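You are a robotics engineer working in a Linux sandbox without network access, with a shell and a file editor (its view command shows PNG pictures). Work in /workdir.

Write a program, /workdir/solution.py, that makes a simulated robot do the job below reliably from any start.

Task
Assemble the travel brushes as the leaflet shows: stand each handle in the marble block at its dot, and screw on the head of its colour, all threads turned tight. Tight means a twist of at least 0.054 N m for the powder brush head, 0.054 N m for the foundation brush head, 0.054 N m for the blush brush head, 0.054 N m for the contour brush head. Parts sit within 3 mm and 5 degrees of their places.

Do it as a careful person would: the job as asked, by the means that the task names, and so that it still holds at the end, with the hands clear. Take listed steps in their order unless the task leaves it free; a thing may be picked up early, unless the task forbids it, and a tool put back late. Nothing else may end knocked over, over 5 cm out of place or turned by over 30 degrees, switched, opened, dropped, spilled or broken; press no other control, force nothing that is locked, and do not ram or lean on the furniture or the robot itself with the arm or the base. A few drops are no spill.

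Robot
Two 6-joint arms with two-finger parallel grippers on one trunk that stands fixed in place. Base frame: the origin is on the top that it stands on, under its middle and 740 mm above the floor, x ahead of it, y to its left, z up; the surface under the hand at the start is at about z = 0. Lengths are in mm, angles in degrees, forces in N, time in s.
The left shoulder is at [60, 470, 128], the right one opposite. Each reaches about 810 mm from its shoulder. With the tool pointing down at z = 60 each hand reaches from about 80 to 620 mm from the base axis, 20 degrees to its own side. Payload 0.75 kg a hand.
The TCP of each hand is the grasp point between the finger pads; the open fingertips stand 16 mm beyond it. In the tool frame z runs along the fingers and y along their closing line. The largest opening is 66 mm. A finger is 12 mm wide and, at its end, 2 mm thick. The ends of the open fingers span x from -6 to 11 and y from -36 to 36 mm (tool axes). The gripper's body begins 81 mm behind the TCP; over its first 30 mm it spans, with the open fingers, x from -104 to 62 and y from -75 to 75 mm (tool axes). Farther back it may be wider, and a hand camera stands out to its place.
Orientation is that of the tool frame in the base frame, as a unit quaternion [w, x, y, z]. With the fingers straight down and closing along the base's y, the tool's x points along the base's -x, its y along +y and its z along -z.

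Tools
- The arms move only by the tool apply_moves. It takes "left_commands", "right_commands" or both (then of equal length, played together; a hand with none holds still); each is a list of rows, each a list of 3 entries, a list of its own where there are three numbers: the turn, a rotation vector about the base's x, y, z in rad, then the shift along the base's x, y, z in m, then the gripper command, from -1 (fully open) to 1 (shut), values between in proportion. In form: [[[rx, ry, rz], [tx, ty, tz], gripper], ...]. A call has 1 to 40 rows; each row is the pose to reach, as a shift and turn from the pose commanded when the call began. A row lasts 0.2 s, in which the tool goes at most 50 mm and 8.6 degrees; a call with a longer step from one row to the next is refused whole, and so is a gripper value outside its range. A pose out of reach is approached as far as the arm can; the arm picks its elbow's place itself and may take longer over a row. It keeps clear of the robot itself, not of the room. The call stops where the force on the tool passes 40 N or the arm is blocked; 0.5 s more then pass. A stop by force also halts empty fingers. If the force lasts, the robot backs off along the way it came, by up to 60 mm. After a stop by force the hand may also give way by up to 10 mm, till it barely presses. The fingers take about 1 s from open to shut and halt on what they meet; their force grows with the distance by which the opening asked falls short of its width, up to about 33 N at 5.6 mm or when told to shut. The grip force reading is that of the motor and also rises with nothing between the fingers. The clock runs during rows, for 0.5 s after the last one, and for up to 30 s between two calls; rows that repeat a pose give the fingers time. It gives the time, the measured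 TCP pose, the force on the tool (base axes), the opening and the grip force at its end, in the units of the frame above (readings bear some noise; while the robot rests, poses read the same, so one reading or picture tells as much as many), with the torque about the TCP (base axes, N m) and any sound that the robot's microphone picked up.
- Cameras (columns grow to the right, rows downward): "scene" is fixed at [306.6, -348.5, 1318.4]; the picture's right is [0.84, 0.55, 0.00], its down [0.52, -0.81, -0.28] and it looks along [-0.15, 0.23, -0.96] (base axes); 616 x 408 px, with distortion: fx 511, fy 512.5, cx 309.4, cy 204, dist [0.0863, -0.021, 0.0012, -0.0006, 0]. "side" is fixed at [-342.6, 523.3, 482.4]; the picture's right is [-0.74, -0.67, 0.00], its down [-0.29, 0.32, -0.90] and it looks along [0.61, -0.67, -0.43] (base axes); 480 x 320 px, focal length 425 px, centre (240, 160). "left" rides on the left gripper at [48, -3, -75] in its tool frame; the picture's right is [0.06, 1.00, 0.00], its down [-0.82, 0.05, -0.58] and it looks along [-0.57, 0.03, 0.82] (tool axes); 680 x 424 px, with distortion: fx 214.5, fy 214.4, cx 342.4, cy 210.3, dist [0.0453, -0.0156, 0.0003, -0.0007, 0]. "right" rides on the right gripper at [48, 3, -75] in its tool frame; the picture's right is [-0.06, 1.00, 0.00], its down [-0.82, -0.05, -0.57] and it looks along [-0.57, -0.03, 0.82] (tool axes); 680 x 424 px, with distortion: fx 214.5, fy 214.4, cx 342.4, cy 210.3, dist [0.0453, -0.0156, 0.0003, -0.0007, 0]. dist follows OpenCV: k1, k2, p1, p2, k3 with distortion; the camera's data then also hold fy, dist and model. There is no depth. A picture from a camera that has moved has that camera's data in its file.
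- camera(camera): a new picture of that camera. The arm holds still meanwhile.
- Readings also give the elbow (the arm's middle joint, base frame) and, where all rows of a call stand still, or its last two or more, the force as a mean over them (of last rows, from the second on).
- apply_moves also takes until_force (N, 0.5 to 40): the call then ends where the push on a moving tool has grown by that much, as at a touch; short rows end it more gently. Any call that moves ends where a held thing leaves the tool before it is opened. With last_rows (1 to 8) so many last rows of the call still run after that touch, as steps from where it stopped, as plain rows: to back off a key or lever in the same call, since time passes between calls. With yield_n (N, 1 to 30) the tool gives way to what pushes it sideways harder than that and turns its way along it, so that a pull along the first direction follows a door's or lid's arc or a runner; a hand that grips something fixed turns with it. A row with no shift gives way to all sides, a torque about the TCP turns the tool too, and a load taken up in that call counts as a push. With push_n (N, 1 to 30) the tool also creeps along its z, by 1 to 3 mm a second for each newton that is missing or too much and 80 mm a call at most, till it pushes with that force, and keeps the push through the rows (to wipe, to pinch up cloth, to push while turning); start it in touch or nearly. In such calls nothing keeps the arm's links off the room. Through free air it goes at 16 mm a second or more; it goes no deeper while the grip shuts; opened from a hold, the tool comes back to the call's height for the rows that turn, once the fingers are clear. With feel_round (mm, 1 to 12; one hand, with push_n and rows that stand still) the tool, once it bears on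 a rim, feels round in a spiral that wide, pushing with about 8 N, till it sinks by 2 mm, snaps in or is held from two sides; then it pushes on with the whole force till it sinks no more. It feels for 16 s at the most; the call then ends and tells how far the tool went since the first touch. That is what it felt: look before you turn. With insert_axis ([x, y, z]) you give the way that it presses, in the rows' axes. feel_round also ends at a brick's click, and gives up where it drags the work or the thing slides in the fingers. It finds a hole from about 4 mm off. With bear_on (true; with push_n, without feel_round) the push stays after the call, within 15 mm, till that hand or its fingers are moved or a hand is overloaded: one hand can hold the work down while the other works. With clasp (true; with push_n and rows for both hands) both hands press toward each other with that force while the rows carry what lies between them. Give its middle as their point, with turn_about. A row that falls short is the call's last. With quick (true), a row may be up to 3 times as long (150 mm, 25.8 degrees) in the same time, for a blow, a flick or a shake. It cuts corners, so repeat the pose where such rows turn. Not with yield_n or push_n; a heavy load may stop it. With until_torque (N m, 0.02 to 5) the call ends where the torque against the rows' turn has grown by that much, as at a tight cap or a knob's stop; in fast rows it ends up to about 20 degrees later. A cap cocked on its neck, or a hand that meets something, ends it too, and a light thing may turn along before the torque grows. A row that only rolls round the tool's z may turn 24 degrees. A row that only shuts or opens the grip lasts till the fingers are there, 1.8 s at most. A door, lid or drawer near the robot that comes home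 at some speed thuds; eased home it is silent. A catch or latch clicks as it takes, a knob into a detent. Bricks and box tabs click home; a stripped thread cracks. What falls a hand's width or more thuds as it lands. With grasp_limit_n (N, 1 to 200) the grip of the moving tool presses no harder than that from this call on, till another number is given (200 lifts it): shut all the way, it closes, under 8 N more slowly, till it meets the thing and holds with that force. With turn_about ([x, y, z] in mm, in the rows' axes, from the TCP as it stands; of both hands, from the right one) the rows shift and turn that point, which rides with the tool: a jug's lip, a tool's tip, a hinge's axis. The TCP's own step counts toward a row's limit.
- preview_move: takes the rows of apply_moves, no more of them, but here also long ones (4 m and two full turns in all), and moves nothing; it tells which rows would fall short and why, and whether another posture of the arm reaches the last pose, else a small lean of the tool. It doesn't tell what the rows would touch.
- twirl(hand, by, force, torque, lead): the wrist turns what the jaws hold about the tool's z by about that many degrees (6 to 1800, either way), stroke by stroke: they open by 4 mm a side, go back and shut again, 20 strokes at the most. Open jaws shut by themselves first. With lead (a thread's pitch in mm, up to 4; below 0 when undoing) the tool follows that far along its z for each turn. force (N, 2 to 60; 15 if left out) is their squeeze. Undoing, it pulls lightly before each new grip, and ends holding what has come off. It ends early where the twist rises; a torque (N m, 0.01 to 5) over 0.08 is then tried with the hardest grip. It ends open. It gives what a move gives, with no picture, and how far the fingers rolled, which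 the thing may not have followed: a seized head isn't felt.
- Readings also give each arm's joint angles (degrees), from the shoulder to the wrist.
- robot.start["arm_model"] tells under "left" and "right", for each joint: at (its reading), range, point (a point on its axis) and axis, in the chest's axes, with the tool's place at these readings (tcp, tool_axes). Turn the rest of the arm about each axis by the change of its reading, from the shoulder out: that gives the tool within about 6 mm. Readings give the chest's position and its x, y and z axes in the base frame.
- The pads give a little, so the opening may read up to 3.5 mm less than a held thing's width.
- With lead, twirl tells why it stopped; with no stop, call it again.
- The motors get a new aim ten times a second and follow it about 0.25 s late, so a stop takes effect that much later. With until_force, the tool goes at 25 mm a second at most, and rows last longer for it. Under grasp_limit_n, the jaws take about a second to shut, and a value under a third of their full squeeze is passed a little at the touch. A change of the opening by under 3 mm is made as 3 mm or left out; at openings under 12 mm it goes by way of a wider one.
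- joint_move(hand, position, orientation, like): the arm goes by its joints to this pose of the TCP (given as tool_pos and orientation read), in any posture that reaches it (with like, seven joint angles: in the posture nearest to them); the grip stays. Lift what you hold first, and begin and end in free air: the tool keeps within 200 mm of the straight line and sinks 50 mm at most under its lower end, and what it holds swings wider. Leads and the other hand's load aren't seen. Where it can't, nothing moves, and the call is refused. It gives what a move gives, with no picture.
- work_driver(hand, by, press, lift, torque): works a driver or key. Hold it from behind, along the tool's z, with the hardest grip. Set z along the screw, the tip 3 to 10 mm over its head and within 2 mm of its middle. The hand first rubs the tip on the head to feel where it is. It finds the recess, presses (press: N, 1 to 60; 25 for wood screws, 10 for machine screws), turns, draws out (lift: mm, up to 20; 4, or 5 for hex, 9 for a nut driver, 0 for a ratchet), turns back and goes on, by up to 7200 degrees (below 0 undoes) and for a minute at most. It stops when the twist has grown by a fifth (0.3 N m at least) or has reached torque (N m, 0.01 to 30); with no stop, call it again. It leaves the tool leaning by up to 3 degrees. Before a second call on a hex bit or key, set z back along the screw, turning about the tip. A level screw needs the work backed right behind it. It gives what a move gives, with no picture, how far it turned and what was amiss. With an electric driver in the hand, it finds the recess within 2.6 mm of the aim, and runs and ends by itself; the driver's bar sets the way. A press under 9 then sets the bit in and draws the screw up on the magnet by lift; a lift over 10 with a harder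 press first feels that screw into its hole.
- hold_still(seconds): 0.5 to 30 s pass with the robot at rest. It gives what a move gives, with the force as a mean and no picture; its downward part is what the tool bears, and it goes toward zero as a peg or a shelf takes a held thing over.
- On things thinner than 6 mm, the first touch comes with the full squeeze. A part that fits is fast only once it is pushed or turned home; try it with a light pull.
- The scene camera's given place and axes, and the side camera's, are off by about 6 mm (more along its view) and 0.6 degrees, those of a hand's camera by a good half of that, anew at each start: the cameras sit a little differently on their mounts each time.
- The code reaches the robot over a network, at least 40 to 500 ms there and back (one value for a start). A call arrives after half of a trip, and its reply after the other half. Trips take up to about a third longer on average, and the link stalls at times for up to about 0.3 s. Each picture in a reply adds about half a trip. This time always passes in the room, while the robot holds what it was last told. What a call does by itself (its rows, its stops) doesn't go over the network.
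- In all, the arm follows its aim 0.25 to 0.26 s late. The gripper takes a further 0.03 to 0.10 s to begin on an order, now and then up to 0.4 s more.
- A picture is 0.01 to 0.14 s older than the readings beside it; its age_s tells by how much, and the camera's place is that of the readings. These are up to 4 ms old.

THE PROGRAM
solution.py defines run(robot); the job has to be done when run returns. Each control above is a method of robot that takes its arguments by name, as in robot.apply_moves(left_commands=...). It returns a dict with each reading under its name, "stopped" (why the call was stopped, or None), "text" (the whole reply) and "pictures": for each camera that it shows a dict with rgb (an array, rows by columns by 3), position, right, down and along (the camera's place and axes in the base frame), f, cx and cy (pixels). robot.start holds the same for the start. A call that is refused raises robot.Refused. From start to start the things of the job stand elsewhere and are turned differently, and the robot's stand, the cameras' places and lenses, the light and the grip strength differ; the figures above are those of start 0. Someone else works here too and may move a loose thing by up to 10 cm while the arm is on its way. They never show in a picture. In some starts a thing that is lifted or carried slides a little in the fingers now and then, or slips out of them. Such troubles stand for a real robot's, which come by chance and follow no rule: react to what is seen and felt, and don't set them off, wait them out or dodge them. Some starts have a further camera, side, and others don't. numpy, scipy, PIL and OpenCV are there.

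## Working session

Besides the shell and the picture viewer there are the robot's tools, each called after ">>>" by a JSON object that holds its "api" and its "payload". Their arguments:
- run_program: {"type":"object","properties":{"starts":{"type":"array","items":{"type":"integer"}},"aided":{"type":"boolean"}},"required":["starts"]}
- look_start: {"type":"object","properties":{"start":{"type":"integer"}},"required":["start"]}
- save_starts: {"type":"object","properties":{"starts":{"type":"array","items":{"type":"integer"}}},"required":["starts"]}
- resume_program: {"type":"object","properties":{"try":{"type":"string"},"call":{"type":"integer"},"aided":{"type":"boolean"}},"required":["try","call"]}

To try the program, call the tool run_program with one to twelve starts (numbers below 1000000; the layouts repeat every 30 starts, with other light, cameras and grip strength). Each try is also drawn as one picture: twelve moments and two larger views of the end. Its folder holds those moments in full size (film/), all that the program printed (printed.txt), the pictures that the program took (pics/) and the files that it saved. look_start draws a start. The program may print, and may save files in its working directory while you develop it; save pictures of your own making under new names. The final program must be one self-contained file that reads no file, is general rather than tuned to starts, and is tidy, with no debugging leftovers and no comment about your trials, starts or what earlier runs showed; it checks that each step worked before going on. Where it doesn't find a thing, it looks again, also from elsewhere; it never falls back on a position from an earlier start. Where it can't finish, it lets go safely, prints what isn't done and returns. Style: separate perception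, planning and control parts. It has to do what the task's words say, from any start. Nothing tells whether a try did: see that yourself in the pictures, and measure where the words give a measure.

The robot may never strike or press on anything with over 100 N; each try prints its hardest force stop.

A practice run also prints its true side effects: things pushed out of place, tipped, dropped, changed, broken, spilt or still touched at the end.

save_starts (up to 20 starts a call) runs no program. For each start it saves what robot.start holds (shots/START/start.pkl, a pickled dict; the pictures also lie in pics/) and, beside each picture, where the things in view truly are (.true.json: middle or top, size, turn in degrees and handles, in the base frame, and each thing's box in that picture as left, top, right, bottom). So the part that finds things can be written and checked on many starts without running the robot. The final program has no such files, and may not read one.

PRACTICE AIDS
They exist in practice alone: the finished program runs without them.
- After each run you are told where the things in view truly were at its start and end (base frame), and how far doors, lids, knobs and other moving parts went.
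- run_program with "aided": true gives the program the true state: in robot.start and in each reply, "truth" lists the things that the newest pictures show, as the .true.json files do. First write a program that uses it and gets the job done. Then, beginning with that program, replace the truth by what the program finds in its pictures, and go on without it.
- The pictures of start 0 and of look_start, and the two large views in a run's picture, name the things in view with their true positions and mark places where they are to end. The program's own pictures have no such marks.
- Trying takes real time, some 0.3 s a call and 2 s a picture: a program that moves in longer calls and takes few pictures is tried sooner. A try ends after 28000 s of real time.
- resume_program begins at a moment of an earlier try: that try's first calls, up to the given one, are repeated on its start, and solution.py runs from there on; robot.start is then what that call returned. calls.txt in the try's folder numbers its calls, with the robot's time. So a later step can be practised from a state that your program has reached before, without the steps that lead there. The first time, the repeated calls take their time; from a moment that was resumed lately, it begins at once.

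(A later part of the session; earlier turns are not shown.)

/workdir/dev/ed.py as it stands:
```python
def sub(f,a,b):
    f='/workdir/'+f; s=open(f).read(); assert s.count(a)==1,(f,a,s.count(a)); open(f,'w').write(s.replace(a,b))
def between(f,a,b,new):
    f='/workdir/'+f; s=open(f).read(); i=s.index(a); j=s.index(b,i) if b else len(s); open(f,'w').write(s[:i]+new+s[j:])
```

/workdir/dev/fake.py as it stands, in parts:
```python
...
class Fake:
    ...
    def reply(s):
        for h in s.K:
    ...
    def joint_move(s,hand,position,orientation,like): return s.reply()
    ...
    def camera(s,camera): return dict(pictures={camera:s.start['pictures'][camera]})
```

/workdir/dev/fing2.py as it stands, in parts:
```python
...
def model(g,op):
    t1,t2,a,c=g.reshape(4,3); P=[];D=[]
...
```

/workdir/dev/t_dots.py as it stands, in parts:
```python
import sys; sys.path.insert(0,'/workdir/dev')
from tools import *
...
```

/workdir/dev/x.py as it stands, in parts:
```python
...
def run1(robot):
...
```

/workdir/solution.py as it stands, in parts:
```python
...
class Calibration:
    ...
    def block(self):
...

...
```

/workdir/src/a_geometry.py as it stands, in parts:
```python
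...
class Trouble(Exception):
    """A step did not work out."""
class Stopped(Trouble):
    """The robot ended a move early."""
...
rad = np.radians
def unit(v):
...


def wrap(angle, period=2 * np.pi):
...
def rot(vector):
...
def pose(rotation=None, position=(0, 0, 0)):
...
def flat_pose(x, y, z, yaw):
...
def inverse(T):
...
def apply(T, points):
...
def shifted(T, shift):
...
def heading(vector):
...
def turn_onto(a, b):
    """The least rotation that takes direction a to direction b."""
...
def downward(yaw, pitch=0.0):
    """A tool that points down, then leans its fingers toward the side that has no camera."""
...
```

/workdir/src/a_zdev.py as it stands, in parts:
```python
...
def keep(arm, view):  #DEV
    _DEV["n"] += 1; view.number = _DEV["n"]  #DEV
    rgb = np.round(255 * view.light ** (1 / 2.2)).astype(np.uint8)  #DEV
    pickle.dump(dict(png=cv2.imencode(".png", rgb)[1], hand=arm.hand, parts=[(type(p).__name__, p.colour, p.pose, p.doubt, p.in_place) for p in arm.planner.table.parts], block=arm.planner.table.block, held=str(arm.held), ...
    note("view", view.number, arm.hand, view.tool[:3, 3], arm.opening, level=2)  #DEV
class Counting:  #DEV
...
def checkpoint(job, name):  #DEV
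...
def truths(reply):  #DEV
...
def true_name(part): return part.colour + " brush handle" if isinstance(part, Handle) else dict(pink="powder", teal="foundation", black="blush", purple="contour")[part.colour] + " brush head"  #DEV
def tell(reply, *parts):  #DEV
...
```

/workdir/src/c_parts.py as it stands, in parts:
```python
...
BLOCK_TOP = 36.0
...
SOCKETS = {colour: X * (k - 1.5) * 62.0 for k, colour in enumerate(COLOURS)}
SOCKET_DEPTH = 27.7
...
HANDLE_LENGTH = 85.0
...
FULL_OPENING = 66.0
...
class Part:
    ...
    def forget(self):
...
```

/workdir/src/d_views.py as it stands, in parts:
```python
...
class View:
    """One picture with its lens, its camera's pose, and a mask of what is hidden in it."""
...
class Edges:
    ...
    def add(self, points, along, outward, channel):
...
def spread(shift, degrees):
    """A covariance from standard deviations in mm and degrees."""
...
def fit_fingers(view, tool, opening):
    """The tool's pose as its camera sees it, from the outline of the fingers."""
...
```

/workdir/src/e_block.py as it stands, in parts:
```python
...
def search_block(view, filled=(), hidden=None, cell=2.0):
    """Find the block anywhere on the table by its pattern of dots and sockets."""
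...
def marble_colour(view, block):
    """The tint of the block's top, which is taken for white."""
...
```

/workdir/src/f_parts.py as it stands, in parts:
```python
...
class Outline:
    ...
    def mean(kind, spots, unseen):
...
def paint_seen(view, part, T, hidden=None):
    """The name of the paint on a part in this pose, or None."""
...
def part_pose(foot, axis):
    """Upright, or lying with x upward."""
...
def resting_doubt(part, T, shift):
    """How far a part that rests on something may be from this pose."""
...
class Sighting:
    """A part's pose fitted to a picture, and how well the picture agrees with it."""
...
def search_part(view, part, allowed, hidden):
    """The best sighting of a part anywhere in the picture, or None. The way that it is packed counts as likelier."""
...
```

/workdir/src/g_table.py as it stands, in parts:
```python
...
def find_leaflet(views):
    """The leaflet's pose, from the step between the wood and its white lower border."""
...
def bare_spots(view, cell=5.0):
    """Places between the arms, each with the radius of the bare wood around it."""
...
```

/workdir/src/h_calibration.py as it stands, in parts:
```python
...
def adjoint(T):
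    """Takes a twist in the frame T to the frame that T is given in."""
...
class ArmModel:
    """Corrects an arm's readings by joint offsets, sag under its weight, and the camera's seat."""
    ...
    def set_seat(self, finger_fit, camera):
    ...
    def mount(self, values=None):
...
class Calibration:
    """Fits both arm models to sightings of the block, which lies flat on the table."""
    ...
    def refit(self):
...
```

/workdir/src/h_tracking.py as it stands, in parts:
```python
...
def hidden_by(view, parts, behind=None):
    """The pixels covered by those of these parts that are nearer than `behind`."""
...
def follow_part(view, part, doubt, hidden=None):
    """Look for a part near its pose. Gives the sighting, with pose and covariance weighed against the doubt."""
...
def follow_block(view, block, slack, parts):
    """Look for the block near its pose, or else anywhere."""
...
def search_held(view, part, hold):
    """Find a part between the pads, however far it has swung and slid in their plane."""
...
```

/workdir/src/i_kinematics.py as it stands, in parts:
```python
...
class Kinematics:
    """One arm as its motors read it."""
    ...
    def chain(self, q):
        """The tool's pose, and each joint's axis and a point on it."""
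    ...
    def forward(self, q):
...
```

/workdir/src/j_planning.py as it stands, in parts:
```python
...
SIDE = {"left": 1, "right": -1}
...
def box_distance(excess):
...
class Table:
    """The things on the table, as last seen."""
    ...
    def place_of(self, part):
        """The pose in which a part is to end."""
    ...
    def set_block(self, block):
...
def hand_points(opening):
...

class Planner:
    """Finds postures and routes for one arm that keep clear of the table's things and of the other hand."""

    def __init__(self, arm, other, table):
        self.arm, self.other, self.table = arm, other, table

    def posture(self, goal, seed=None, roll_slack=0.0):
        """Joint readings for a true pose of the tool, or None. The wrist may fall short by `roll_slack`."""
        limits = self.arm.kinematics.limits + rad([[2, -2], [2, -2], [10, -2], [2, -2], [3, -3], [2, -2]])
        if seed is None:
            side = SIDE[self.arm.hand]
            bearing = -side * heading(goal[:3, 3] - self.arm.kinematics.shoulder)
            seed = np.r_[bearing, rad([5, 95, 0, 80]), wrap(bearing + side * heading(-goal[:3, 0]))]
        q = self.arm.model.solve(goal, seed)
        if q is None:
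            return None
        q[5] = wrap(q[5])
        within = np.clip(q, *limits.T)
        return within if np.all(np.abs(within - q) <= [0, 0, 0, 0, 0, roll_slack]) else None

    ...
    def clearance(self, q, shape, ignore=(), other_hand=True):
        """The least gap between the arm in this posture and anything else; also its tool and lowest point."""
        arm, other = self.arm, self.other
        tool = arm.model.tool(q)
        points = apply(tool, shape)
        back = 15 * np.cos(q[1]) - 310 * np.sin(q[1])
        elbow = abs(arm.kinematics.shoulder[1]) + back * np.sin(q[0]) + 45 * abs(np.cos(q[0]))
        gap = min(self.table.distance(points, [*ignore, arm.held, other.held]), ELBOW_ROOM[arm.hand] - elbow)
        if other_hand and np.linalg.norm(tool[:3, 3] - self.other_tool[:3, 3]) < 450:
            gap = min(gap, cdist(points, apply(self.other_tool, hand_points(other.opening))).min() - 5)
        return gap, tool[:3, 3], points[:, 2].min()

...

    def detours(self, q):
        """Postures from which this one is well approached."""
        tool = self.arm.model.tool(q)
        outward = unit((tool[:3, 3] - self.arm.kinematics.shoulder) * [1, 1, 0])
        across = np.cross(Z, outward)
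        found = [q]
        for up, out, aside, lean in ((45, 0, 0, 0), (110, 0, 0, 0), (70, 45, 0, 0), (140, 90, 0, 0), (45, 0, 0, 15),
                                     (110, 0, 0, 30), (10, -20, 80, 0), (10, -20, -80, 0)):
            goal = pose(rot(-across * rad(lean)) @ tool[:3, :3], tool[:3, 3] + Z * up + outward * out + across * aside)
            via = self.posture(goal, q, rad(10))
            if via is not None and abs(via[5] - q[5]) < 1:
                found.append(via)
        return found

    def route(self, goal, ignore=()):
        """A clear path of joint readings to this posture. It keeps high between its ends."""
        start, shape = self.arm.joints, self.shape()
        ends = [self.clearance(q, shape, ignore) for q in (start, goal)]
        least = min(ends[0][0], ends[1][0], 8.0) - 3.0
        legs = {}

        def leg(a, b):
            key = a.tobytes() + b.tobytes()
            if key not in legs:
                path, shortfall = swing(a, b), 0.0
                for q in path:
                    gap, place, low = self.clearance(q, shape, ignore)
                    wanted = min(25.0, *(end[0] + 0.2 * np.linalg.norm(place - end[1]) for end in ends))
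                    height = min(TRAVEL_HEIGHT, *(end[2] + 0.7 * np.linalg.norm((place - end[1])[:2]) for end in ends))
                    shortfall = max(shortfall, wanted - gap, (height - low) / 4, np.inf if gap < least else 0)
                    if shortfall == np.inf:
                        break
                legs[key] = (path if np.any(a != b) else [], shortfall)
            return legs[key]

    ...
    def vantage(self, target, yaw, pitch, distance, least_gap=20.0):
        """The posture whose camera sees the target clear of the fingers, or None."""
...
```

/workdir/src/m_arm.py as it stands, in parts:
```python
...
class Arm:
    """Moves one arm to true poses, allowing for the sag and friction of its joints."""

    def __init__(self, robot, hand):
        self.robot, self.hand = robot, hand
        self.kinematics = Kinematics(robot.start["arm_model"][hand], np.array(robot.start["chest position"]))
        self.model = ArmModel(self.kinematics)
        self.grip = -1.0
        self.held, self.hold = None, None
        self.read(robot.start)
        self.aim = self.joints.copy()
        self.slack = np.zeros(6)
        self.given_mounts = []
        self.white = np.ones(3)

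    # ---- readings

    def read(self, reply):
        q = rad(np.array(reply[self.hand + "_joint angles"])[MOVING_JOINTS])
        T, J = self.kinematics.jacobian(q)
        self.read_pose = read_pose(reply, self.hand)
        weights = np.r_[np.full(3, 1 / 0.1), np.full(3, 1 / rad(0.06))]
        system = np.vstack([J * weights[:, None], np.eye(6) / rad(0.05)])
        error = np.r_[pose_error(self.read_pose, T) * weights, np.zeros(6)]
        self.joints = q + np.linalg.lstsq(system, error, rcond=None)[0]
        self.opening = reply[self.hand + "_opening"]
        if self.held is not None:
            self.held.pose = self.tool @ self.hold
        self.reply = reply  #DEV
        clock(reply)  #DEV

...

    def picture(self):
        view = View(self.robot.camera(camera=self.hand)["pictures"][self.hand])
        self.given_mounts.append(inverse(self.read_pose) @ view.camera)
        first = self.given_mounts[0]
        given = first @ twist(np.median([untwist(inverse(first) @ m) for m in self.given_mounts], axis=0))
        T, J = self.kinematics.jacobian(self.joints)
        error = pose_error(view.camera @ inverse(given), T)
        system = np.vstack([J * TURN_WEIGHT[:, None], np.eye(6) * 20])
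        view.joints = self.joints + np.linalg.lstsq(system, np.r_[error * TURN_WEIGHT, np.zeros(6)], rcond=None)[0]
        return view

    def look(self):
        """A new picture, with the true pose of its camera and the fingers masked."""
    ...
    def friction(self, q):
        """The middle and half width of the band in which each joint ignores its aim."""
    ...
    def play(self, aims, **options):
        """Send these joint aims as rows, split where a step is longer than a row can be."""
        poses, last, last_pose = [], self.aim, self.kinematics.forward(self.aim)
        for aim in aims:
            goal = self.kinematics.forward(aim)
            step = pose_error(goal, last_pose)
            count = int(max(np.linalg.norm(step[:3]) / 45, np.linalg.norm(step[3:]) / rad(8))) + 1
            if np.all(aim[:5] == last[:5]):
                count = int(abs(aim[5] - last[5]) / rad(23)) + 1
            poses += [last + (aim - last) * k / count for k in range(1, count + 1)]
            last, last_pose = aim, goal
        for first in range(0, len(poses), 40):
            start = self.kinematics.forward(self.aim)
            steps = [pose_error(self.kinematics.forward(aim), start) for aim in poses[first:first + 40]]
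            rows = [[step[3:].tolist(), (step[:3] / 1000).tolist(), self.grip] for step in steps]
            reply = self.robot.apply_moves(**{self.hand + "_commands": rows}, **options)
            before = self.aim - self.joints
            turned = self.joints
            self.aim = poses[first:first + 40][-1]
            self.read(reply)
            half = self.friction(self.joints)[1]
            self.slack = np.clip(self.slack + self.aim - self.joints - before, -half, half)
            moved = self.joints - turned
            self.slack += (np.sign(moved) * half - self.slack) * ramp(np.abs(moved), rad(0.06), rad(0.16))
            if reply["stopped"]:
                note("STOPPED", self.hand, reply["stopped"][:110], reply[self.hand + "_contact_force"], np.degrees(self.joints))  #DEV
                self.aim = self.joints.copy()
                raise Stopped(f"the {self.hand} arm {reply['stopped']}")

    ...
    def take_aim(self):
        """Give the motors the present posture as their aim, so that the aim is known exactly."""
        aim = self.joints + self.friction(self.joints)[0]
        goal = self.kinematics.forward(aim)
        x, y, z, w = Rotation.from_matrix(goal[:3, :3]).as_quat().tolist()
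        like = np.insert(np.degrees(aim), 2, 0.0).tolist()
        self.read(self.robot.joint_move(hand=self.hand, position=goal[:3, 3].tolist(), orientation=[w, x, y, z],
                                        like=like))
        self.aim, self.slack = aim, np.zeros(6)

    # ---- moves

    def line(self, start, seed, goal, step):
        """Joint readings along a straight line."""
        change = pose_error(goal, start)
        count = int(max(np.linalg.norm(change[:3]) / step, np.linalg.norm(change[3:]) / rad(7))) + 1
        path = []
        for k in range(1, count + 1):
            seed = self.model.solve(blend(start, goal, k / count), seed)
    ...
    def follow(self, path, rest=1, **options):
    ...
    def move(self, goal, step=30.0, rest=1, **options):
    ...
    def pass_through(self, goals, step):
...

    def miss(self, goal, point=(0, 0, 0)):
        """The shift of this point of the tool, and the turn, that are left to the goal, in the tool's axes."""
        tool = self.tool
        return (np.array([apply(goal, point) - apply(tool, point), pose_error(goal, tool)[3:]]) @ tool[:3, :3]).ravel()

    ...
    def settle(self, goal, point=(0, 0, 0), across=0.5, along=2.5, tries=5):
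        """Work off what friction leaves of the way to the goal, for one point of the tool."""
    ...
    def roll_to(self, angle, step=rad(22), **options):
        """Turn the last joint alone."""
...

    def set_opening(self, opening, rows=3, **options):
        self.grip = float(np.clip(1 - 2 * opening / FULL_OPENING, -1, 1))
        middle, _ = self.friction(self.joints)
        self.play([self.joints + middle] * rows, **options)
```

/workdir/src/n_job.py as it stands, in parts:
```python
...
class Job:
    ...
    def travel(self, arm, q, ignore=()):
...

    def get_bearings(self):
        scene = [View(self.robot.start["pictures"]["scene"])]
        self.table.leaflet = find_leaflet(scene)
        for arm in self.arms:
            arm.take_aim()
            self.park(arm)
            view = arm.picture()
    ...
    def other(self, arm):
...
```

```bash
cd /workdir && cat > src/k_grips.py <<'E'
# ======================================================================================
# Planning: grips
# ======================================================================================

SIDE_GRIP_POINT = np.array([3.0, 0.0, 10.5])
EASY_BEND = rad(43)         # an elbow that is straighter than this steers poorly


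def side_grip(part, lean):
    """The tool's pose for taking a lying part near its foot, with the camera toward its top."""
    R = downward(heading(-part.pose[:3, 2]), lean)
    return pose(R, apply(part.pose, Z * part.side_grip) - R @ SIDE_GRIP_POINT)


def top_grip(part, T, yaw, height):
    """The tool's pose for taking an upright part from above, as near to this yaw as its faces allow."""
    if part.square:
        yaw += wrap(heading(T[:3, 0]) - yaw, np.pi / 2)
    return pose(turn_onto(Z, T[:3, 2]) @ downward(yaw, part.top_lean), apply(T, Z * height))


def backed(tool, back, aside=0.0):
    """A tool pose drawn back along its fingers, and shifted toward its camera's side."""
    return tool @ pose(None, (aside, 0.0, -back))


def is_from_above(hold):
    return hold[2, 2] < -0.72


def offering(hand, hold):
    """The pose in which a hand offers a part upright to the other, and joint readings near it."""
    side = SIDE[hand]
    level = np.c_[Z, -side * X, -side * Y]
    R = turn_onto(level @ hold[:3, 2], Z) @ level
    return pose(R, np.array([240.0, -side * 90.0, 200.0]) - R @ hold[:3, 3]), rad([63, 18, 107, 138, 43, 33])


def plan_side_grip(arm, part):
    """How far this arm leans its tool to take a lying part, or None."""
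    for lean in rad([0, 7, 14, 20]):
        bend, gap, _ = arm.planner.assess([backed(side_grip(part, lean), 55)], 38, [part], roll_slack=rad(6))
        if bend > 0.7 * EASY_BEND and gap > 15:
            return lean
    return None


def plan_top_grip(arm, part, T):
    """The yaw at which this arm best takes a part that stands in pose T, or None."""
    best, best_merit = None, -np.inf
    for yaw in rad(np.arange(0, 360, 90 if part.square else 30)):
        grip = top_grip(part, T, yaw, part.top_grip)
        stations = [backed(grip, 62, 50), backed(grip, 45), backed(grip, 15)]
        bend, gap, roll = arm.planner.assess(stations, 46, [part])
        merit = min(gap, 14) + 30 * min(bend, rad(55)) - 2 * roll
        if bend > 0.7 * EASY_BEND and gap > 1 and roll < rad(160) and merit > best_merit:
            best, best_merit = yaw, merit
    return best


def resting_grip(part, hold, spot, yaw):
    """The tool's pose that has the held part standing or lying at this spot."""
    upright = is_from_above(hold)
    R = downward(yaw, part.top_lean if upright else 0.0)
    axis = R @ hold[:3, 2]
    R = turn_onto(axis, Z if upright else unit(axis * [1, 1, 0])) @ R
    point = apply(hold, Z * (0.0 if upright else part.length / 2))
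    return pose(R, spot + Z * (0.0 if upright else part.radius) - R @ point)


def plan_put_down(arm, spots, radii, taker=None):
    """A bare spot and a yaw for putting down what the arm holds, within the taker's reach if there is one."""
    part, hold = arm.held, arm.hold
    needed = 30.0 if is_from_above(hold) else part.length / 2 + 20
    reach = np.max([np.linalg.norm(spots - one.kinematics.shoulder, axis=1) for one in (arm, taker or arm)], axis=0)
    costs = np.where(radii >= needed, np.maximum(reach, 450) - 2 * np.minimum(radii, needed + 25), np.inf)
    outward = heading(-arm.kinematics.shoulder + X * 200)
    while costs.min() < np.inf:
        spot = spots[costs.argmin()]
        costs[np.linalg.norm(spots - spot, axis=1) < 25] = np.inf
        for yaw in outward + rad([0, 45, -45, 90, -90]) if arm.table.distance(spot[None] + Z * 50) > 35 else ():
            grip = resting_grip(part, hold, spot, yaw)
            bend, gap, _ = arm.planner.assess([shifted(grip, Z * 20), backed(grip, 60)], 44)
            if bend > EASY_BEND and gap > 12 and (taker is None or plan_top_grip(taker, part, grip @ hold) is not None):
                return spot, yaw
    raise Trouble(f"there is no free spot for {part}")
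E
cat > src/l_places.py <<'E'
# ======================================================================================
# Planning: putting parts in their places
# ======================================================================================

WORKING_OPENING = 30.0


class SocketPlan:
    """Tool poses for standing a handle in its socket, with the hand at one yaw."""

    TILT = rad(9)
    EXTREMES = ((35, -2, TILT), (0, 2, TILT), (-SOCKET_DEPTH, 0, 0))
    TURNS = ((90, 0), (-90, 5), (0, 10), (180, 10))

    def __init__(self, table, handle, yaw, way):
        self.table, self.handle, self.yaw, self.way = table, handle, yaw, way

    def tool(self, hold, height, aside=0.0, tilt=0.0):
        """The tool's pose that has the butt this high over the block's top.

        With a tilt, one corner of the butt is lowest; `aside` shifts the butt along both faces toward that corner.
        """
        mouth = self.table.block @ pose(None, SOCKETS[self.handle.colour])
        corner = np.round(mouth[:3, :3].T @ rot(Z * self.yaw) @ [1, self.way, 0])
        place = mouth @ pose(rot(np.cross(Z, corner) * tilt), corner * aside + Z * height)
        tools = [place @ pose(rot(Z * k * np.pi / 2)) @ inverse(hold) for k in range(4)]
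        return min(tools, key=lambda tool: abs(wrap(heading(-tool[:3, 0]) - self.yaw)))

    def offset(self, point):
        """Where a point is from the socket's mouth."""
        return apply(inverse(self.table.block), point) - SOCKETS[self.handle.colour]


class StudPlan:
    """Tool poses for setting a head on its handle's stud, with the hand at one yaw."""

    TILT = rad(12)
    EXTREMES = ((22, 0, 0), (5, 2, TILT), (-4, -5, TILT))
    TURNS = ((90, 0), (-90, 5))

    def __init__(self, table, head, yaw, way):
        self.table, self.handle, self.yaw = table, table.handles[head.colour], yaw
        self.across = way * rot(Z * yaw) @ Y

    @property
    def tip(self):
        return apply(self.table.place_of(self.handle), Z * HANDLE_LENGTH)

    def tool(self, hold, height, aside=0.0, tilt=0.0):
        """The tool's pose that has the head's foot this high over the stud's tip.

        With a tilt, the foot is lowest by one finger; `aside` shifts it toward that finger.
        """
        R = downward(self.yaw)
        R = rot(np.cross(Z, self.across) * tilt) @ turn_onto(R @ hold[:3, 2], self.table.block[:3, 2]) @ R
        return pose(R, self.tip + Z * height + self.across * aside - R @ hold[:3, 3])

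    def offset(self, point):
        """Where a point is from the stud's tip: ahead, across and up."""
        return np.array([rot(Z * self.yaw) @ X, self.across, Z]) @ (point - self.tip)


def plan_placing(arm, part, hold=None):
    """This arm's best plan for putting the part in its place, and the least bend of its elbow in it."""
    if hold is None:
        hold = inverse(top_grip(part, pose(), 0.0, part.top_grip))
    kind = SocketPlan if isinstance(part, Handle) else StudPlan
    best, best_merit = (None, 0.0), -np.inf
    for turn, dislike in kind.TURNS:
        for way in (1, -1):
            plan = kind(arm.table, part, heading(arm.table.block[:3, 0]) + rad(turn), way)
            bend, gap, roll = arm.planner.assess([plan.tool(hold, *stop) for stop in kind.EXTREMES],
                                                 2 * part.radius, [part, plan.handle])
            merit = np.degrees(min(bend, rad(58)) + bend / 20) + min(gap, 8) - dislike
            if bend > 0 and gap > -2 and roll < rad(165) and merit > best_merit:
                best, best_merit = (plan, bend), merit
    return best


def choose_placers(arms, part):
    """The arms that are fit to put the part in its place."""
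    bends = [plan_placing(arm, part)[1] for arm in arms]
    note("bends", part, np.degrees(bends))  #DEV
    placers = [arm for arm, bend in zip(arms, bends) if bend > 0 and bend >= min(EASY_BEND, max(bends) - rad(6))]
    if not placers:
        raise Trouble(f"no arm reaches the place of {part}")
    return placers


def turning_grip(table, head, yaw):
    """The tool's pose for turning a head that is on its stud."""
    return top_grip(head, table.place_of(head), yaw, head.top_grip + 1.0)


def plan_stroke(arm, head):
    """The last joint's readings at the start and the end of the longest clear clockwise stroke."""
    way = -np.sign(arm.kinematics.chain(arm.joints)[1][5, 2])
    rolls = way * rad(np.arange(-160, 161, 10))
    shape, ignore = hand_points(WORKING_OPENING), [head, arm.table.handles[head.colour]]
    clear = [arm.planner.clearance(np.r_[arm.joints[:5], roll], shape, ignore)[0] > -1 for roll in rolls]
    spans = [(last - first, first, last) for first in range(len(rolls)) for last in range(first + 8, len(rolls))
             if all(clear[first:last + 1])]
    if not spans:
        raise Trouble(f"there is no room to turn {head}")
    _, first, last = max(spans)
    return rolls[first], rolls[last]
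E
python3 - <<'E'
import sys; sys.path.insert(0,'dev')
from ed import *
between('src/j_planning.py','class Planner:','    def posture','''class Planner:
    """Finds postures and routes for one arm that keep clear of the table's things and of the other hand."""

    def __init__(self, arm):
        self.arm, self.table = arm, arm.table

''')
sub('src/j_planning.py','arm, other = self.arm, self.other','arm, other = self.arm, self.arm.other')
between('src/j_planning.py','        if other_hand and np.linalg','    def detours','''        if other_hand:
            other_tool = other.tool
            if np.linalg.norm(tool[:3, 3] - other_tool[:3, 3]) < 450:
                gap = min(gap, cdist(points, apply(other_tool, hand_points(other.opening))).min() - 5)
        return gap, tool[:3, 3], points[:, 2].min()

    def assess(self, tools, opening, ignore=(), roll_slack=0.0):
        """Over these poses of the hand: the elbow's least bend, the least gap, and the wrist's greatest roll."""
        postures = [self.posture(tool, None, roll_slack) for tool in tools]
        if any(q is None for q in postures):
            return 0.0, -np.inf, np.inf
        gap = min(self.clearance(q, hand_points(opening), ignore, False)[0] for q in postures)
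        return min(q[2] for q in postures), gap, max(abs(q[5]) for q in postures)

''')
sub('src/a_zdev.py','arm.planner.other.tool, arm.planner.other.opening','arm.other.tool, arm.other.opening')
# ---- arm
between('src/m_arm.py','    def __init__(self, robot, hand):','    # ---- readings','''    def __init__(self, robot, hand, table):
        self.robot, self.hand, self.table = robot, hand, table
        self.kinematics = Kinematics(robot.start["arm_model"][hand], np.array(robot.start["chest position"]))
        self.model = ArmModel(self.kinematics)
        self.planner = Planner(self)
        self.other = None
        self.grip = -1.0
        self.held, self.hold = None, None
        self.read(robot.start)
        self.aim = self.joints.copy()
        self.slack = np.zeros(6)
        self.parked = False
        self.given_mounts = []
        self.white = np.ones(3)

''')
sub('src/m_arm.py','''        self.opening = reply[self.hand + "_opening"]
''','''        self.opening = reply[self.hand + "_opening"]
        self.twist = reply[self.hand + "_torque"][2]
''')
sub('src/m_arm.py','''    def picture(self):''','''    def grips(self, part):
        return abs(self.opening - (2 * part.radius - 1.3)) < 3.3

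    def picture(self):''')
sub('src/m_arm.py','''        poses, last, last_pose = [], self.aim''','''        self.parked = False
        poses, last, last_pose = [], self.aim''')
sub('src/m_arm.py','''                self.aim = self.joints.copy()
                raise Stopped(f"the {self.hand} arm {reply['stopped']}")''','''                self.take_aim()
                raise Stopped(f"the {self.hand} arm {reply['stopped']}")''')
between('src/m_arm.py','        self.read(self.robot.joint_move','    # ---- moves','''        self.aim, self.slack = self.joints.copy(), np.zeros(6)
        try:
            self.read(self.robot.joint_move(hand=self.hand, position=goal[:3, 3].tolist(), orientation=[w, x, y, z],
                                            like=like))
        except self.robot.Refused:
            note("TAKE AIM REFUSED")  #DEV
            return
        self.aim = aim

''')
sub('src/m_arm.py','''    def miss(self, goal''','''    def travel(self, q):
        if q is None:
            raise Trouble(f"the {self.hand} arm does not reach")
        self.follow(self.planner.route(q))

    def park(self):
        if not self.parked:
            side = SIDE[self.hand]
            self.travel(self.planner.posture(pose(downward(rad(-20 * side)), (330, 370 * side, 215))))
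            self.parked = True

    def miss(self, goal''')
between('src/m_arm.py','    def set_opening',None,'''    def plan_opening(self, opening):
        """The fingers go to this opening during the next move."""
        self.grip = float(np.clip(1 - 2 * opening / FULL_OPENING, -1, 1))

    def set_opening(self, opening, **options):
        """Move the fingers while the arm comes to rest where it is."""
        self.plan_opening(opening)
        self.play([self.joints + self.friction(self.joints)[0]] * 3, **options)
''')
sub('src/j_planning.py','def route(self, goal, ignore=()):','def route(self, goal):')
sub('src/j_planning.py','ends = [self.clearance(q, shape, ignore) for','ends = [self.clearance(q, shape) for')
sub('src/j_planning.py','gap, place, low = self.clearance(q, shape, ignore)','gap, place, low = self.clearance(q, shape)')
E
rm src/n_job.py
cat > src/n_look.py <<'E'
# ======================================================================================
# Control: looking
# ======================================================================================


def see_part(arm, part, slack, view=None):
    """Bring a part's pose up to date. It may have shifted by `slack` against this hand's reckoning."""
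    view = view or arm.look()
    doubt = part.doubt + spread(slack, slack / 8)
    sighting = follow_part(view, part, doubt, hidden_by(view, arm.table.parts, part))
    if sighting.edges < 0.3:
        raise Trouble(f"{part} is not where it was")
    part.pose, part.doubt = sighting.pose, sighting.covariance
    return sighting


def recognise(arm, part):
    """As see_part, for the first look of a hand that has come to take a part from the table."""
    view = arm.look()
    sighting = see_part(arm, part, 6.5, view)
    paint = paint_seen(view, part, part.pose)
    note("recognise", part, paint, sighting.colours, sighting.edges)  #DEV
    if sighting.edges < 0.45 or paint not in (part.colour, None) or (paint is None and sighting.colours < 0.2):
        raise Trouble(f"{part} is not where it was")


def see_held(arm, view):
    """Bring the hold on a part up to date. It counts as unchanged unless a slide fits clearly better."""
    part = arm.held
    if not arm.grips(part):
        raise Trouble(f"{part} has left the fingers")
    part.pose = view.tool @ arm.hold
    to_part = adjoint(inverse(arm.hold))
    still, slid = (follow_part(view, part, part.doubt + to_part @ slack @ to_part.T)
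                   for slack in (spread(0.05, 0.05), spread([2.0, 0.05, 3.0], [0.1, 2.5, 0.1])))
    sighting = slid if slid.edges > still.edges + 0.12 else still
    if sighting.edges < 0.6:
        swung = search_held(view, part, arm.hold)
        sighting = swung if swung.edges > sighting.edges + 0.15 else sighting
        note("SWUNG" * (sighting is swung), swung.colours, swung.edges)  #DEV
    arm.hold, part.doubt = inverse(view.tool) @ sighting.pose, sighting.covariance
    part.pose = arm.tool @ arm.hold
    note("hold", "SLID" * (sighting is slid), arm.hold[:3, 3], arm.hold[:3, 2] * 57.3, sighting.edges)  #DEV


def see_block(arm, view, slack):
    """Bring the block's pose up to date."""
    table = arm.table
    fit = follow_block(view, table.block, slack, table.parts)
    if fit is None:
        raise Trouble("the block is not where it was")
    shift = max(np.linalg.norm(apply(fit.pose, socket) - apply(table.block, socket)) for socket in SOCKETS.values())
    table.set_block(fit.pose)
    if shift > 12 + 2 * slack:
        raise Trouble("the block has been moved")


class Scout:
    """Looks around for the things of the job."""

    BEARING_VIEWS = ((-85, 25, 310), (-90, 5, 240), (-150, 10, 210), (-75, 35, 190), (-10, 10, 210), (-45, 0, 180),
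                     (-120, 25, 260), (-50, 20, 270), (-100, 15, 190), (-20, 20, 300))
    SEARCH_VIEWS = ((90, 22, 260), (170, 18, 260), (20, 22, 250), (-90, 20, 260))

    def __init__(self, robot, arms, table):
        self.robot, self.arms, self.table = robot, arms, table

    def overview(self):
        for arm in self.arms:
            arm.park()
        return View(self.robot.camera(camera="scene")["pictures"]["scene"])

    def get_bearings(self):
        """Find the leaflet and the block, and learn from the block where the hands truly are."""
        table = self.table
        table.leaflet = find_leaflet([View(self.robot.start["pictures"]["scene"])])
        for arm in self.arms:
            arm.take_aim()
            arm.park()
            view = arm.picture()
            fit = fit_fingers(view, arm.kinematics.forward(view.joints), arm.opening)
            note("fingers", fit.share, (inverse(fit.pose) @ view.camera)[:3, 3])  #DEV
            arm.model.set_seat(fit, view.camera)
        scene = self.overview()
        table.leaflet = find_leaflet([scene]) if table.leaflet is None else table.leaflet
        calibration = Calibration({arm.hand: arm.model for arm in self.arms})
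        views = []
        for arm in self.arms:
            views += [(arm, view) for view in self.study_block(arm, calibration)]
            calibration.refit()
            table.set_block(calibration.block)
            arm.park()
        for arm, view in views:
            view.camera = arm.model.tool(view.joints) @ arm.model.mount()
        table.leaflet = find_leaflet([scene] + [view for _, view in views])

    def study_block(self, arm, calibration):
        table, side, views, whites = self.table, SIDE[arm.hand], [], []
        for yaw, pitch, distance in self.BEARING_VIEWS:
            middle = np.array([250.0, 30.0, BLOCK_TOP]) if table.block is None else table.block[:3, 3]
            postures = (arm.planner.vantage(middle + Y * side * back, rad(yaw * side), rad(pitch), distance)
                        for back in (0, 30, 60, 100))
            q = next((q for q in postures if q is not None), None)
            if q is None:
                continue
            arm.travel(q)
            view = arm.look()
            fit = search_block(view)
            note("block", fit and (fit.matched, round(fit.share, 2), fit.pose[:3, 3], np.degrees(heading(fit.pose[:3, 0])).round(1)), level=2)  #DEV
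            if fit:
                calibration.add(arm.hand, view, fit)
                table.set_block(flat_pose(*fit.pose[:2, 3], BLOCK_TOP, heading(fit.pose[:3, 0])))
                views.append(view)
                whites.append(marble_colour(view, fit.pose))
            if len(views) == 6:
                break
        if len(views) < 2:
            raise Trouble(f"the {arm.hand} hand does not find the block")
        arm.white = np.median(whites, axis=0)
        return views

    def tour(self, stops):
        """Views of these places, each from the arm on its side, at the given yaw, pitch and distance."""
        for place, (yaw, pitch, distance) in stops:
            near = sorted(self.arms, key=lambda arm: np.linalg.norm(place - arm.kinematics.shoulder))
            for arm in sorted(near, key=lambda arm: arm.held is not None):
                q = arm.planner.vantage(place, rad(yaw), rad(pitch), distance)
                if q is not None:
                    arm.other.park()
                    arm.travel(q)
                    yield arm, arm.look()
                    break

    def find_block(self):
        table = self.table
        filled = [part.colour for part in table.parts if part.in_place]
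        places = [table.block[:3, 3] + shift for shift in (0, Y * 90, -Y * 90)]
        for arm, view in self.tour((place, (yaw, 15, 320)) for yaw in (90, -90, 170, 10) for place in places):
            held = hidden_by(view, [arm.held] if arm.held else [])
            fit = search_block(view, filled, held)
            note("find block", fit and (fit.matched, fit.share, fit.pose[:3, 3]))  #DEV
            if fit:
                return table.set_block(fit.pose)
        raise Trouble("the block is not to be found")

    def find(self, part):
        """Look for a part: where it last was, on the side where it is packed, then all over the table."""
        side = SIDE[part.packed_side]
        likely = [np.array([250.0, 250.0 * side, 10.0])]
        if part.last_place is not None:
            likely.insert(0, np.r_[part.last_place[:2], 10.0])
        elsewhere = [np.array([x, y * side, 10.0]) for x, y in
                     ((250, 20), (250, -230), (120, 150), (120, -150), (370, 380), (370, -380), (390, 0))]
        stops = [(place, view) for place in likely for view in self.SEARCH_VIEWS[:3]]
        stops += [(place, view) for view in self.SEARCH_VIEWS for place in elsewhere]
        for _, view in self.tour(stops):
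            self.scan(view, type(part))
            if part.pose is not None:
                return
        raise Trouble(f"{part} is not to be found")

    def scan(self, view, kind):
        for part in self.table.parts:
            if isinstance(part, kind) and part.pose is None:
                sighting = search_part(view, part, self.table.may_hold, hidden_by(view, self.table.parts))
                if sighting:
                    part.pose, part.doubt = sighting.pose, resting_doubt(part, sighting.pose, 3.0)
                    note("found", part, part.middle, part.pose[:3, 2], sighting.colours, sighting.edges)  #DEV

    def not_in_place(self, parts):
        """Look at the block from its sides. Gives those of these parts that are not seen in their places."""
        table, unseen = self.table, list(parts)
        yaw = np.degrees(heading(table.block[:3, 0]))
        stops = [(table.block[:3, 3] + Z * 30, (yaw + turn, pitch, 230))
                 for pitch in (35, 20) for turn in (90, -90, 55, -125, 125, -55)]
        for count, (arm, view) in enumerate(self.tour(stops if unseen else [])):
            see_block(arm, view, 7.0)
            unseen = [part for part in unseen if not shows_in_place(view, part, table.parts)]
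            if not unseen or count == 2:
                break
        return unseen
E
cat >> src/h_tracking.py <<'E'


def shows_in_place(view, part, parts):
    """Whether the picture shows the part within its tolerance of its pose."""
    hidden = hidden_by(view, parts, part)
    sighting = follow_part(view, part, spread([0.7, 0.7, 3.0], [0.7, 0.7, 2.5]), hidden)
    rise = apply(inverse(part.pose), sighting.pose[:3, 3])[2]
    note("in place?", part, rise, sighting.edges, paint_seen(view, part, sighting.pose, hidden))  #DEV
    return sighting.edges > 0.5 and abs(rise) < 3.0 and paint_seen(view, part, sighting.pose, hidden) == part.colour


def stud_shift(view, handle, toward, parts):
    """How far a standing handle's tip has swayed along a direction."""
    upright, hidden = handle.pose, hidden_by(view, parts, handle)
    sightings = []
    for shift in (-3.5, -1.75, 0.0, 1.75, 3.5):
        guess = pose(rot(np.cross(Z, toward) * shift / HANDLE_LENGTH) @ upright[:3, :3], upright[:3, 3] + Z)
        sightings.append(Sighting(view, handle, guess, spread([0.4, 0.4, 1.5], [1.0, 1.0, 2.5]), (3, 2, 2), hidden))
    best = max(sightings, key=lambda sighting: sighting.edges)
    note("sway", [(round((apply(s.pose, Z * HANDLE_LENGTH) - apply(upright, Z * HANDLE_LENGTH)) @ toward, 1), round(s.edges, 2)) for s in sightings], level=2)  #DEV
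    return (apply(best.pose, Z * HANDLE_LENGTH) - apply(upright, Z * HANDLE_LENGTH)) @ toward
E
cat > src/o_take.py <<'E'
# ======================================================================================
# Control: taking and putting down
# ======================================================================================

FULL_SQUEEZE = 200


def shut_on(arm, part):
    arm.set_opening(0.0, grasp_limit_n=FULL_SQUEEZE)
    note("grip", arm.hand, part, arm.opening)  #DEV
    if not arm.grips(part):
        raise Trouble(f"the fingers missed {part}")
    hold = inverse(arm.tool) @ part.pose
    axis = unit(hold[:3, 2] * [1, 0, 1])
    R = turn_onto(hold[:3, 2], axis) @ hold[:3, :3]
    if part.square:
        R = R @ rot(Z * wrap(heading(R.T @ Y), np.pi / 2))
    note("hold before centring", hold[:3, 3], hold[:3, 2], level=2)  #DEV
    arm.held, arm.hold = part, pose(R, hold[:3, 3] * [1, 0, 1])
    part.doubt = part.doubt + spread(0.3, 0.3)


def let_go(arm, opening, back):
    arm.set_opening(opening)
    arm.held = None
    arm.move(backed(arm.tool, back), step=15)


def take_lying(arm, part, lean):
    arm.other.park()
    arm.plan_opening(FULL_OPENING)
    arm.travel(arm.planner.posture(backed(side_grip(part, lean), 55), None, rad(6)))
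    recognise(arm, part)
    arm.plan_opening(2 * part.radius + 22)
    arm.move(backed(side_grip(part, lean), 25))
    see_part(arm, part, 0.5)
    arm.move(side_grip(part, lean), step=10)
    arm.settle(side_grip(part, lean), across=1.2, along=1.5, tries=3)
    shut_on(arm, part)
    arm.move(backed(arm.tool, 35), step=12)
    see_held(arm, arm.look())


def close_in(arm, part, yaw, height, stations):
    """Come up to an upright part by way of these stations, looking at each, and grip it from above."""
    arm.plan_opening(2 * part.radius + 27)
    for station in stations:
        arm.move(backed(top_grip(part, part.pose, yaw, height), *station), step=15)
        see_part(arm, part, 0.4)
    arm.move(top_grip(part, part.pose, yaw, height), step=12)
    see_part(arm, part, 0.3)
    arm.settle(top_grip(part, part.pose, yaw, height), across=0.7)
    shut_on(arm, part)


def take_standing(arm, part, yaw):
    arm.other.park()
    arm.plan_opening(FULL_OPENING)
    arm.travel(arm.planner.posture(backed(top_grip(part, part.pose, yaw, part.top_grip), 62, 50)))
    recognise(arm, part)
    close_in(arm, part, yaw, part.top_grip, [(45, 0)])
    arm.move(shifted(arm.tool, Z * 16), step=5)
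    arm.move(shifted(arm.tool, Z * 45))
    see_held(arm, arm.look())


def hand_over(giver, taker):
    """The giver, which holds a part by its foot, offers it upright; the taker grips it from above."""
    part, yaw = giver.held, rad(90) * SIDE[giver.hand]
    taker.park()
    giver.travel(giver.planner.posture(*offering(giver.hand, giver.hold)))
    see_held(giver, giver.look())
    giver.settle(offering(giver.hand, giver.hold)[0], across=5, along=5, tries=2)
    giver.held = None
    try:
        taker.plan_opening(FULL_OPENING)
        first = backed(top_grip(part, part.pose, yaw, part.passing_grip), 15 if part.square else 40, 70)
        taker.travel(taker.planner.posture(first))
        see_part(taker, part, 7.0)
        close_in(taker, part, yaw, part.passing_grip, [(3 if part.square else 15, 32)])
    except Trouble:
        giver.held = part
        raise
    let_go(giver, 2 * part.radius + 24, 70)
    see_held(taker, taker.look())


def put_down(arm, scene, taker=None):
    """Stand or lay what the arm holds on the bare table."""
    part = arm.held
    spot, yaw = plan_put_down(arm, *bare_spots(scene), taker)
    note("put down", part, spot, np.degrees(yaw))  #DEV
    arm.travel(arm.planner.posture(resting_grip(part, arm.hold, spot + Z * 30, yaw)))
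    see_held(arm, arm.look())
    for depth in (3.0, 7.0, 11.0):
        goal = resting_grip(part, arm.hold, spot - Z * depth, yaw)
        arm.move(goal, step=6)
        note("down", arm.tool[2, 3] - goal[2, 3] - depth, arm.reply[arm.hand + "_contact_force"])  #DEV
        if arm.tool[2, 3] - goal[2, 3] > 2.8:
            break
    let_go(arm, 2 * part.radius + 22, 60)
    part.doubt = resting_doubt(part, part.pose, 2.0)
E
cat > src/p_place.py <<'E'
# ======================================================================================
# Control: standing a handle, and screwing on a head
# ======================================================================================

TURNING_SQUEEZE = 17        # N; the pads then slip at about 0.14 N m
TIGHT_TWIST = 0.085         # N m


def begin_placing(arm):
    """Bring the held part over its place. Gives the plan for putting it there."""
    arm.other.park()
    plan = plan_placing(arm, arm.held, arm.hold)[0]
    if plan is None:
        raise Trouble(f"the {arm.hand} arm cannot bring {arm.held} to its place")
    note("placing", arm.hand, arm.held, np.degrees(wrap(plan.yaw - heading(arm.table.block[:3, 0]))))  #DEV
    arm.travel(arm.planner.posture(plan.tool(arm.hold, *plan.EXTREMES[0])))
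    view = arm.look()
    see_held(arm, view)
    see_block(arm, view, 7.0)
    return plan


def foot_offset(arm, plan):
    return plan.offset(apply(arm.tool, arm.hold[:3, 3]))


def enter_socket(arm, plan):
    """Dip the butt's low corner into the socket, slide it into the socket's corner, and let it down."""
    hold, tilt = arm.hold, plan.TILT
    arm.move(plan.tool(hold, 6, -2, tilt), step=6)
    arm.settle(plan.tool(hold, 6, -2, tilt), hold[:3, 3], across=1.0, along=3.0, tries=3)
    log = [foot_offset(arm, plan)]  #DEV
    arm.move(plan.tool(hold, -0.5, -2, tilt), step=3)
    log += [foot_offset(arm, plan)]  #DEV
    stops = ((-1.5, 0.0, tilt), (-2.0, 2.0, tilt), (-3.5, 2.0, tilt), (-7.0, 0.5, 0.7 * tilt))
    arm.pass_through([plan.tool(hold, *stop) for stop in stops], step=1.5)
    note("enter socket", *log, foot_offset(arm, plan), arm.reply[arm.hand + "_contact_force"])  #DEV
    return foot_offset(arm, plan)[2] < -3.0


def stand_handle(arm):
    handle, plan = arm.held, begin_placing(arm)
    for _ in range(5):
        arm.move(plan.tool(arm.hold, 14, -2, plan.TILT), step=8)
        view = arm.look()
        see_held(arm, view)
        see_block(arm, view, 1.5)
        if enter_socket(arm, plan):
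            arm.pass_through([plan.tool(arm.hold, -10), plan.tool(arm.hold, -SOCKET_DEPTH)], step=3)
            note("seated", foot_offset(arm, plan), arm.reply[arm.hand + "_contact_force"])  #DEV
            if foot_offset(arm, plan)[2] < 10 - SOCKET_DEPTH:
                break
    else:
        raise Trouble(f"{handle} does not go into its socket")
    handle.in_place = handle.done = True
    let_go(arm, WORKING_OPENING, 55)
    handle.pose = arm.table.place_of(handle)
    tell(arm.robot.camera(camera=arm.hand), handle)  #DEV


def enter_stud(arm, plan):
    """Touch the stud with the tilted foot, draw the foot across until its bore has caught the stud, and right it."""
    hold, tilt = arm.hold, plan.TILT
    arm.move(plan.tool(hold, 5, 2.2, tilt), step=6)
    arm.settle(plan.tool(hold, 5, 2.2, tilt), hold[:3, 3], across=0.8, along=3.0, tries=3)
    log = [foot_offset(arm, plan)]  #DEV
    arm.move(plan.tool(hold, -2.5, 2.2, tilt), step=2.5)
    log += [foot_offset(arm, plan)]  #DEV
    arm.move(plan.tool(hold, -5, -6, tilt), step=1.2)
    log += [foot_offset(arm, plan)]  #DEV
    arm.pass_through([plan.tool(hold, -6, -1, tilt / 2), plan.tool(hold, -6.5)], step=1.2)
    note("enter stud", *log, foot_offset(arm, plan), arm.reply[arm.hand + "_contact_force"])  #DEV


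def is_caught(arm, plan):
    """Ease the head off the stud and sway it. If the stud is in its bore, the handle sways along."""
    height, shifts = foot_offset(arm, plan)[2] + 3.0, []
    for aside in (3.5, -3.5):
        arm.pass_through([plan.tool(arm.hold, height, 0.0), plan.tool(arm.hold, height, aside)], step=2)
        view = arm.look()
        see_block(arm, view, 1.0)
        shifts.append(stud_shift(view, plan.handle, plan.across, arm.table.parts))
        note("swayed", foot_offset(arm, plan), shifts[-1])  #DEV
        tell(arm.robot.camera(camera=arm.hand), arm.held, plan.handle)  #DEV
    return shifts[0] - shifts[1] > 2.5


def set_head(arm):
    head, plan = arm.held, begin_placing(arm)
    for _ in range(5):
        arm.move(plan.tool(arm.hold, 10), step=6)
        arm.move(backed(plan.tool(arm.hold, 14), 0, -12), step=8)
        view = arm.look()
        see_held(arm, view)
        see_block(arm, view, 1.5)
        plan.handle.doubt = spread([0.6, 0.6, 0.3], [0.4, 0.4, 2.0])
        see_part(arm, plan.handle, 0.1, view)
        plan.found = plan.handle.pose
        enter_stud(arm, plan)
        if is_caught(arm, plan):
            break
    else:
        raise Trouble(f"{head} does not go onto its stud")
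    arm.move(plan.tool(arm.hold, foot_offset(arm, plan)[2] - 3.0), step=2)
    head.in_place = True
    arm.set_opening(WORKING_OPENING)
    arm.held, head.pose = None, arm.table.place_of(head)


def reach_head(arm, head):
    """Bring the open fingers around a head that is on its stud."""
    arm.other.park()
    plan = plan_placing(arm, head)[0]
    arm.plan_opening(WORKING_OPENING + 4)
    arm.travel(arm.planner.posture(backed(turning_grip(arm.table, head, plan.yaw), head.length - 3)))
    see_block(arm, arm.look(), 7.0)
    arm.settle(backed(turning_grip(arm.table, head, plan.yaw), head.length - 3), across=1.5, along=4.0)
    arm.move(turning_grip(arm.table, head, plan.yaw), step=8)


def centre_on(arm, head):
    arm.settle(turning_grip(arm.table, head, heading(-arm.tool[:3, 0])), across=1.0, along=2.0, tries=3)


def grip_to_turn(arm, head):
    arm.set_opening(0.0, grasp_limit_n=TURNING_SQUEEZE)
    if not arm.grips(head):
        raise Trouble(f"the fingers missed {head}")


def resisting_twist(arm, head, way):
    """How much more torque a short turn takes with the head gripped than with the fingers open."""
    gains = []
    for _ in range(3):
        arm.roll_to(arm.aim[5] + way * rad(8), rad(5))
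        free = arm.twist
        grip_to_turn(arm, head)
        arm.roll_to(arm.aim[5] + way * rad(12), rad(5))
        gains.append(arm.twist - free)
        note("twist", free, arm.twist, level=2)  #DEV
        arm.set_opening(WORKING_OPENING)
    note("resisting", np.array(gains))  #DEV
    return np.mean(gains)


def screw_tight(arm, head):
    """Turn the head stroke by stroke, until the pads slip on it."""
    arm.move(turning_grip(arm.table, head, heading(-arm.tool[:3, 0])))
    start, end = plan_stroke(arm, head)
    way, turned = np.sign(end - start), 0.0
    while turned < 12 * np.pi:
        arm.roll_to(start)
        centre_on(arm, head)
        grip_to_turn(arm, head)
        try:
            arm.roll_to(end, rad(15), until_torque=0.06)
        except Stopped:
            pass
        turned += max(abs(arm.joints[5] - start), 1.0)
        note("stroke", np.degrees([start, arm.joints[5], turned]), arm.twist, apply(inverse(head.pose), arm.tool[:3, 3]), arm.opening)  #DEV
        resisted = abs(arm.joints[5] - end) > rad(4) or turned > 6 * np.pi
        arm.set_opening(WORKING_OPENING)
        if resisted:
            if abs(arm.joints[5] - end) < rad(70):
                arm.roll_to(end - way * rad(70))
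            centre_on(arm, head)
            if resisting_twist(arm, head, way) > TIGHT_TWIST:
                break
    else:
        raise Trouble(f"{head} does not become tight")
    head.done = True
    arm.move(backed(arm.tool, head.length - 3), step=15)
    tell(arm.robot.camera(camera=arm.hand), head, arm.table.handles[head.colour])  #DEV
E
cat > src/q_job.py <<'E'
# ======================================================================================
# Control: the job
# ======================================================================================

ATTEMPTS = 5


class Job:
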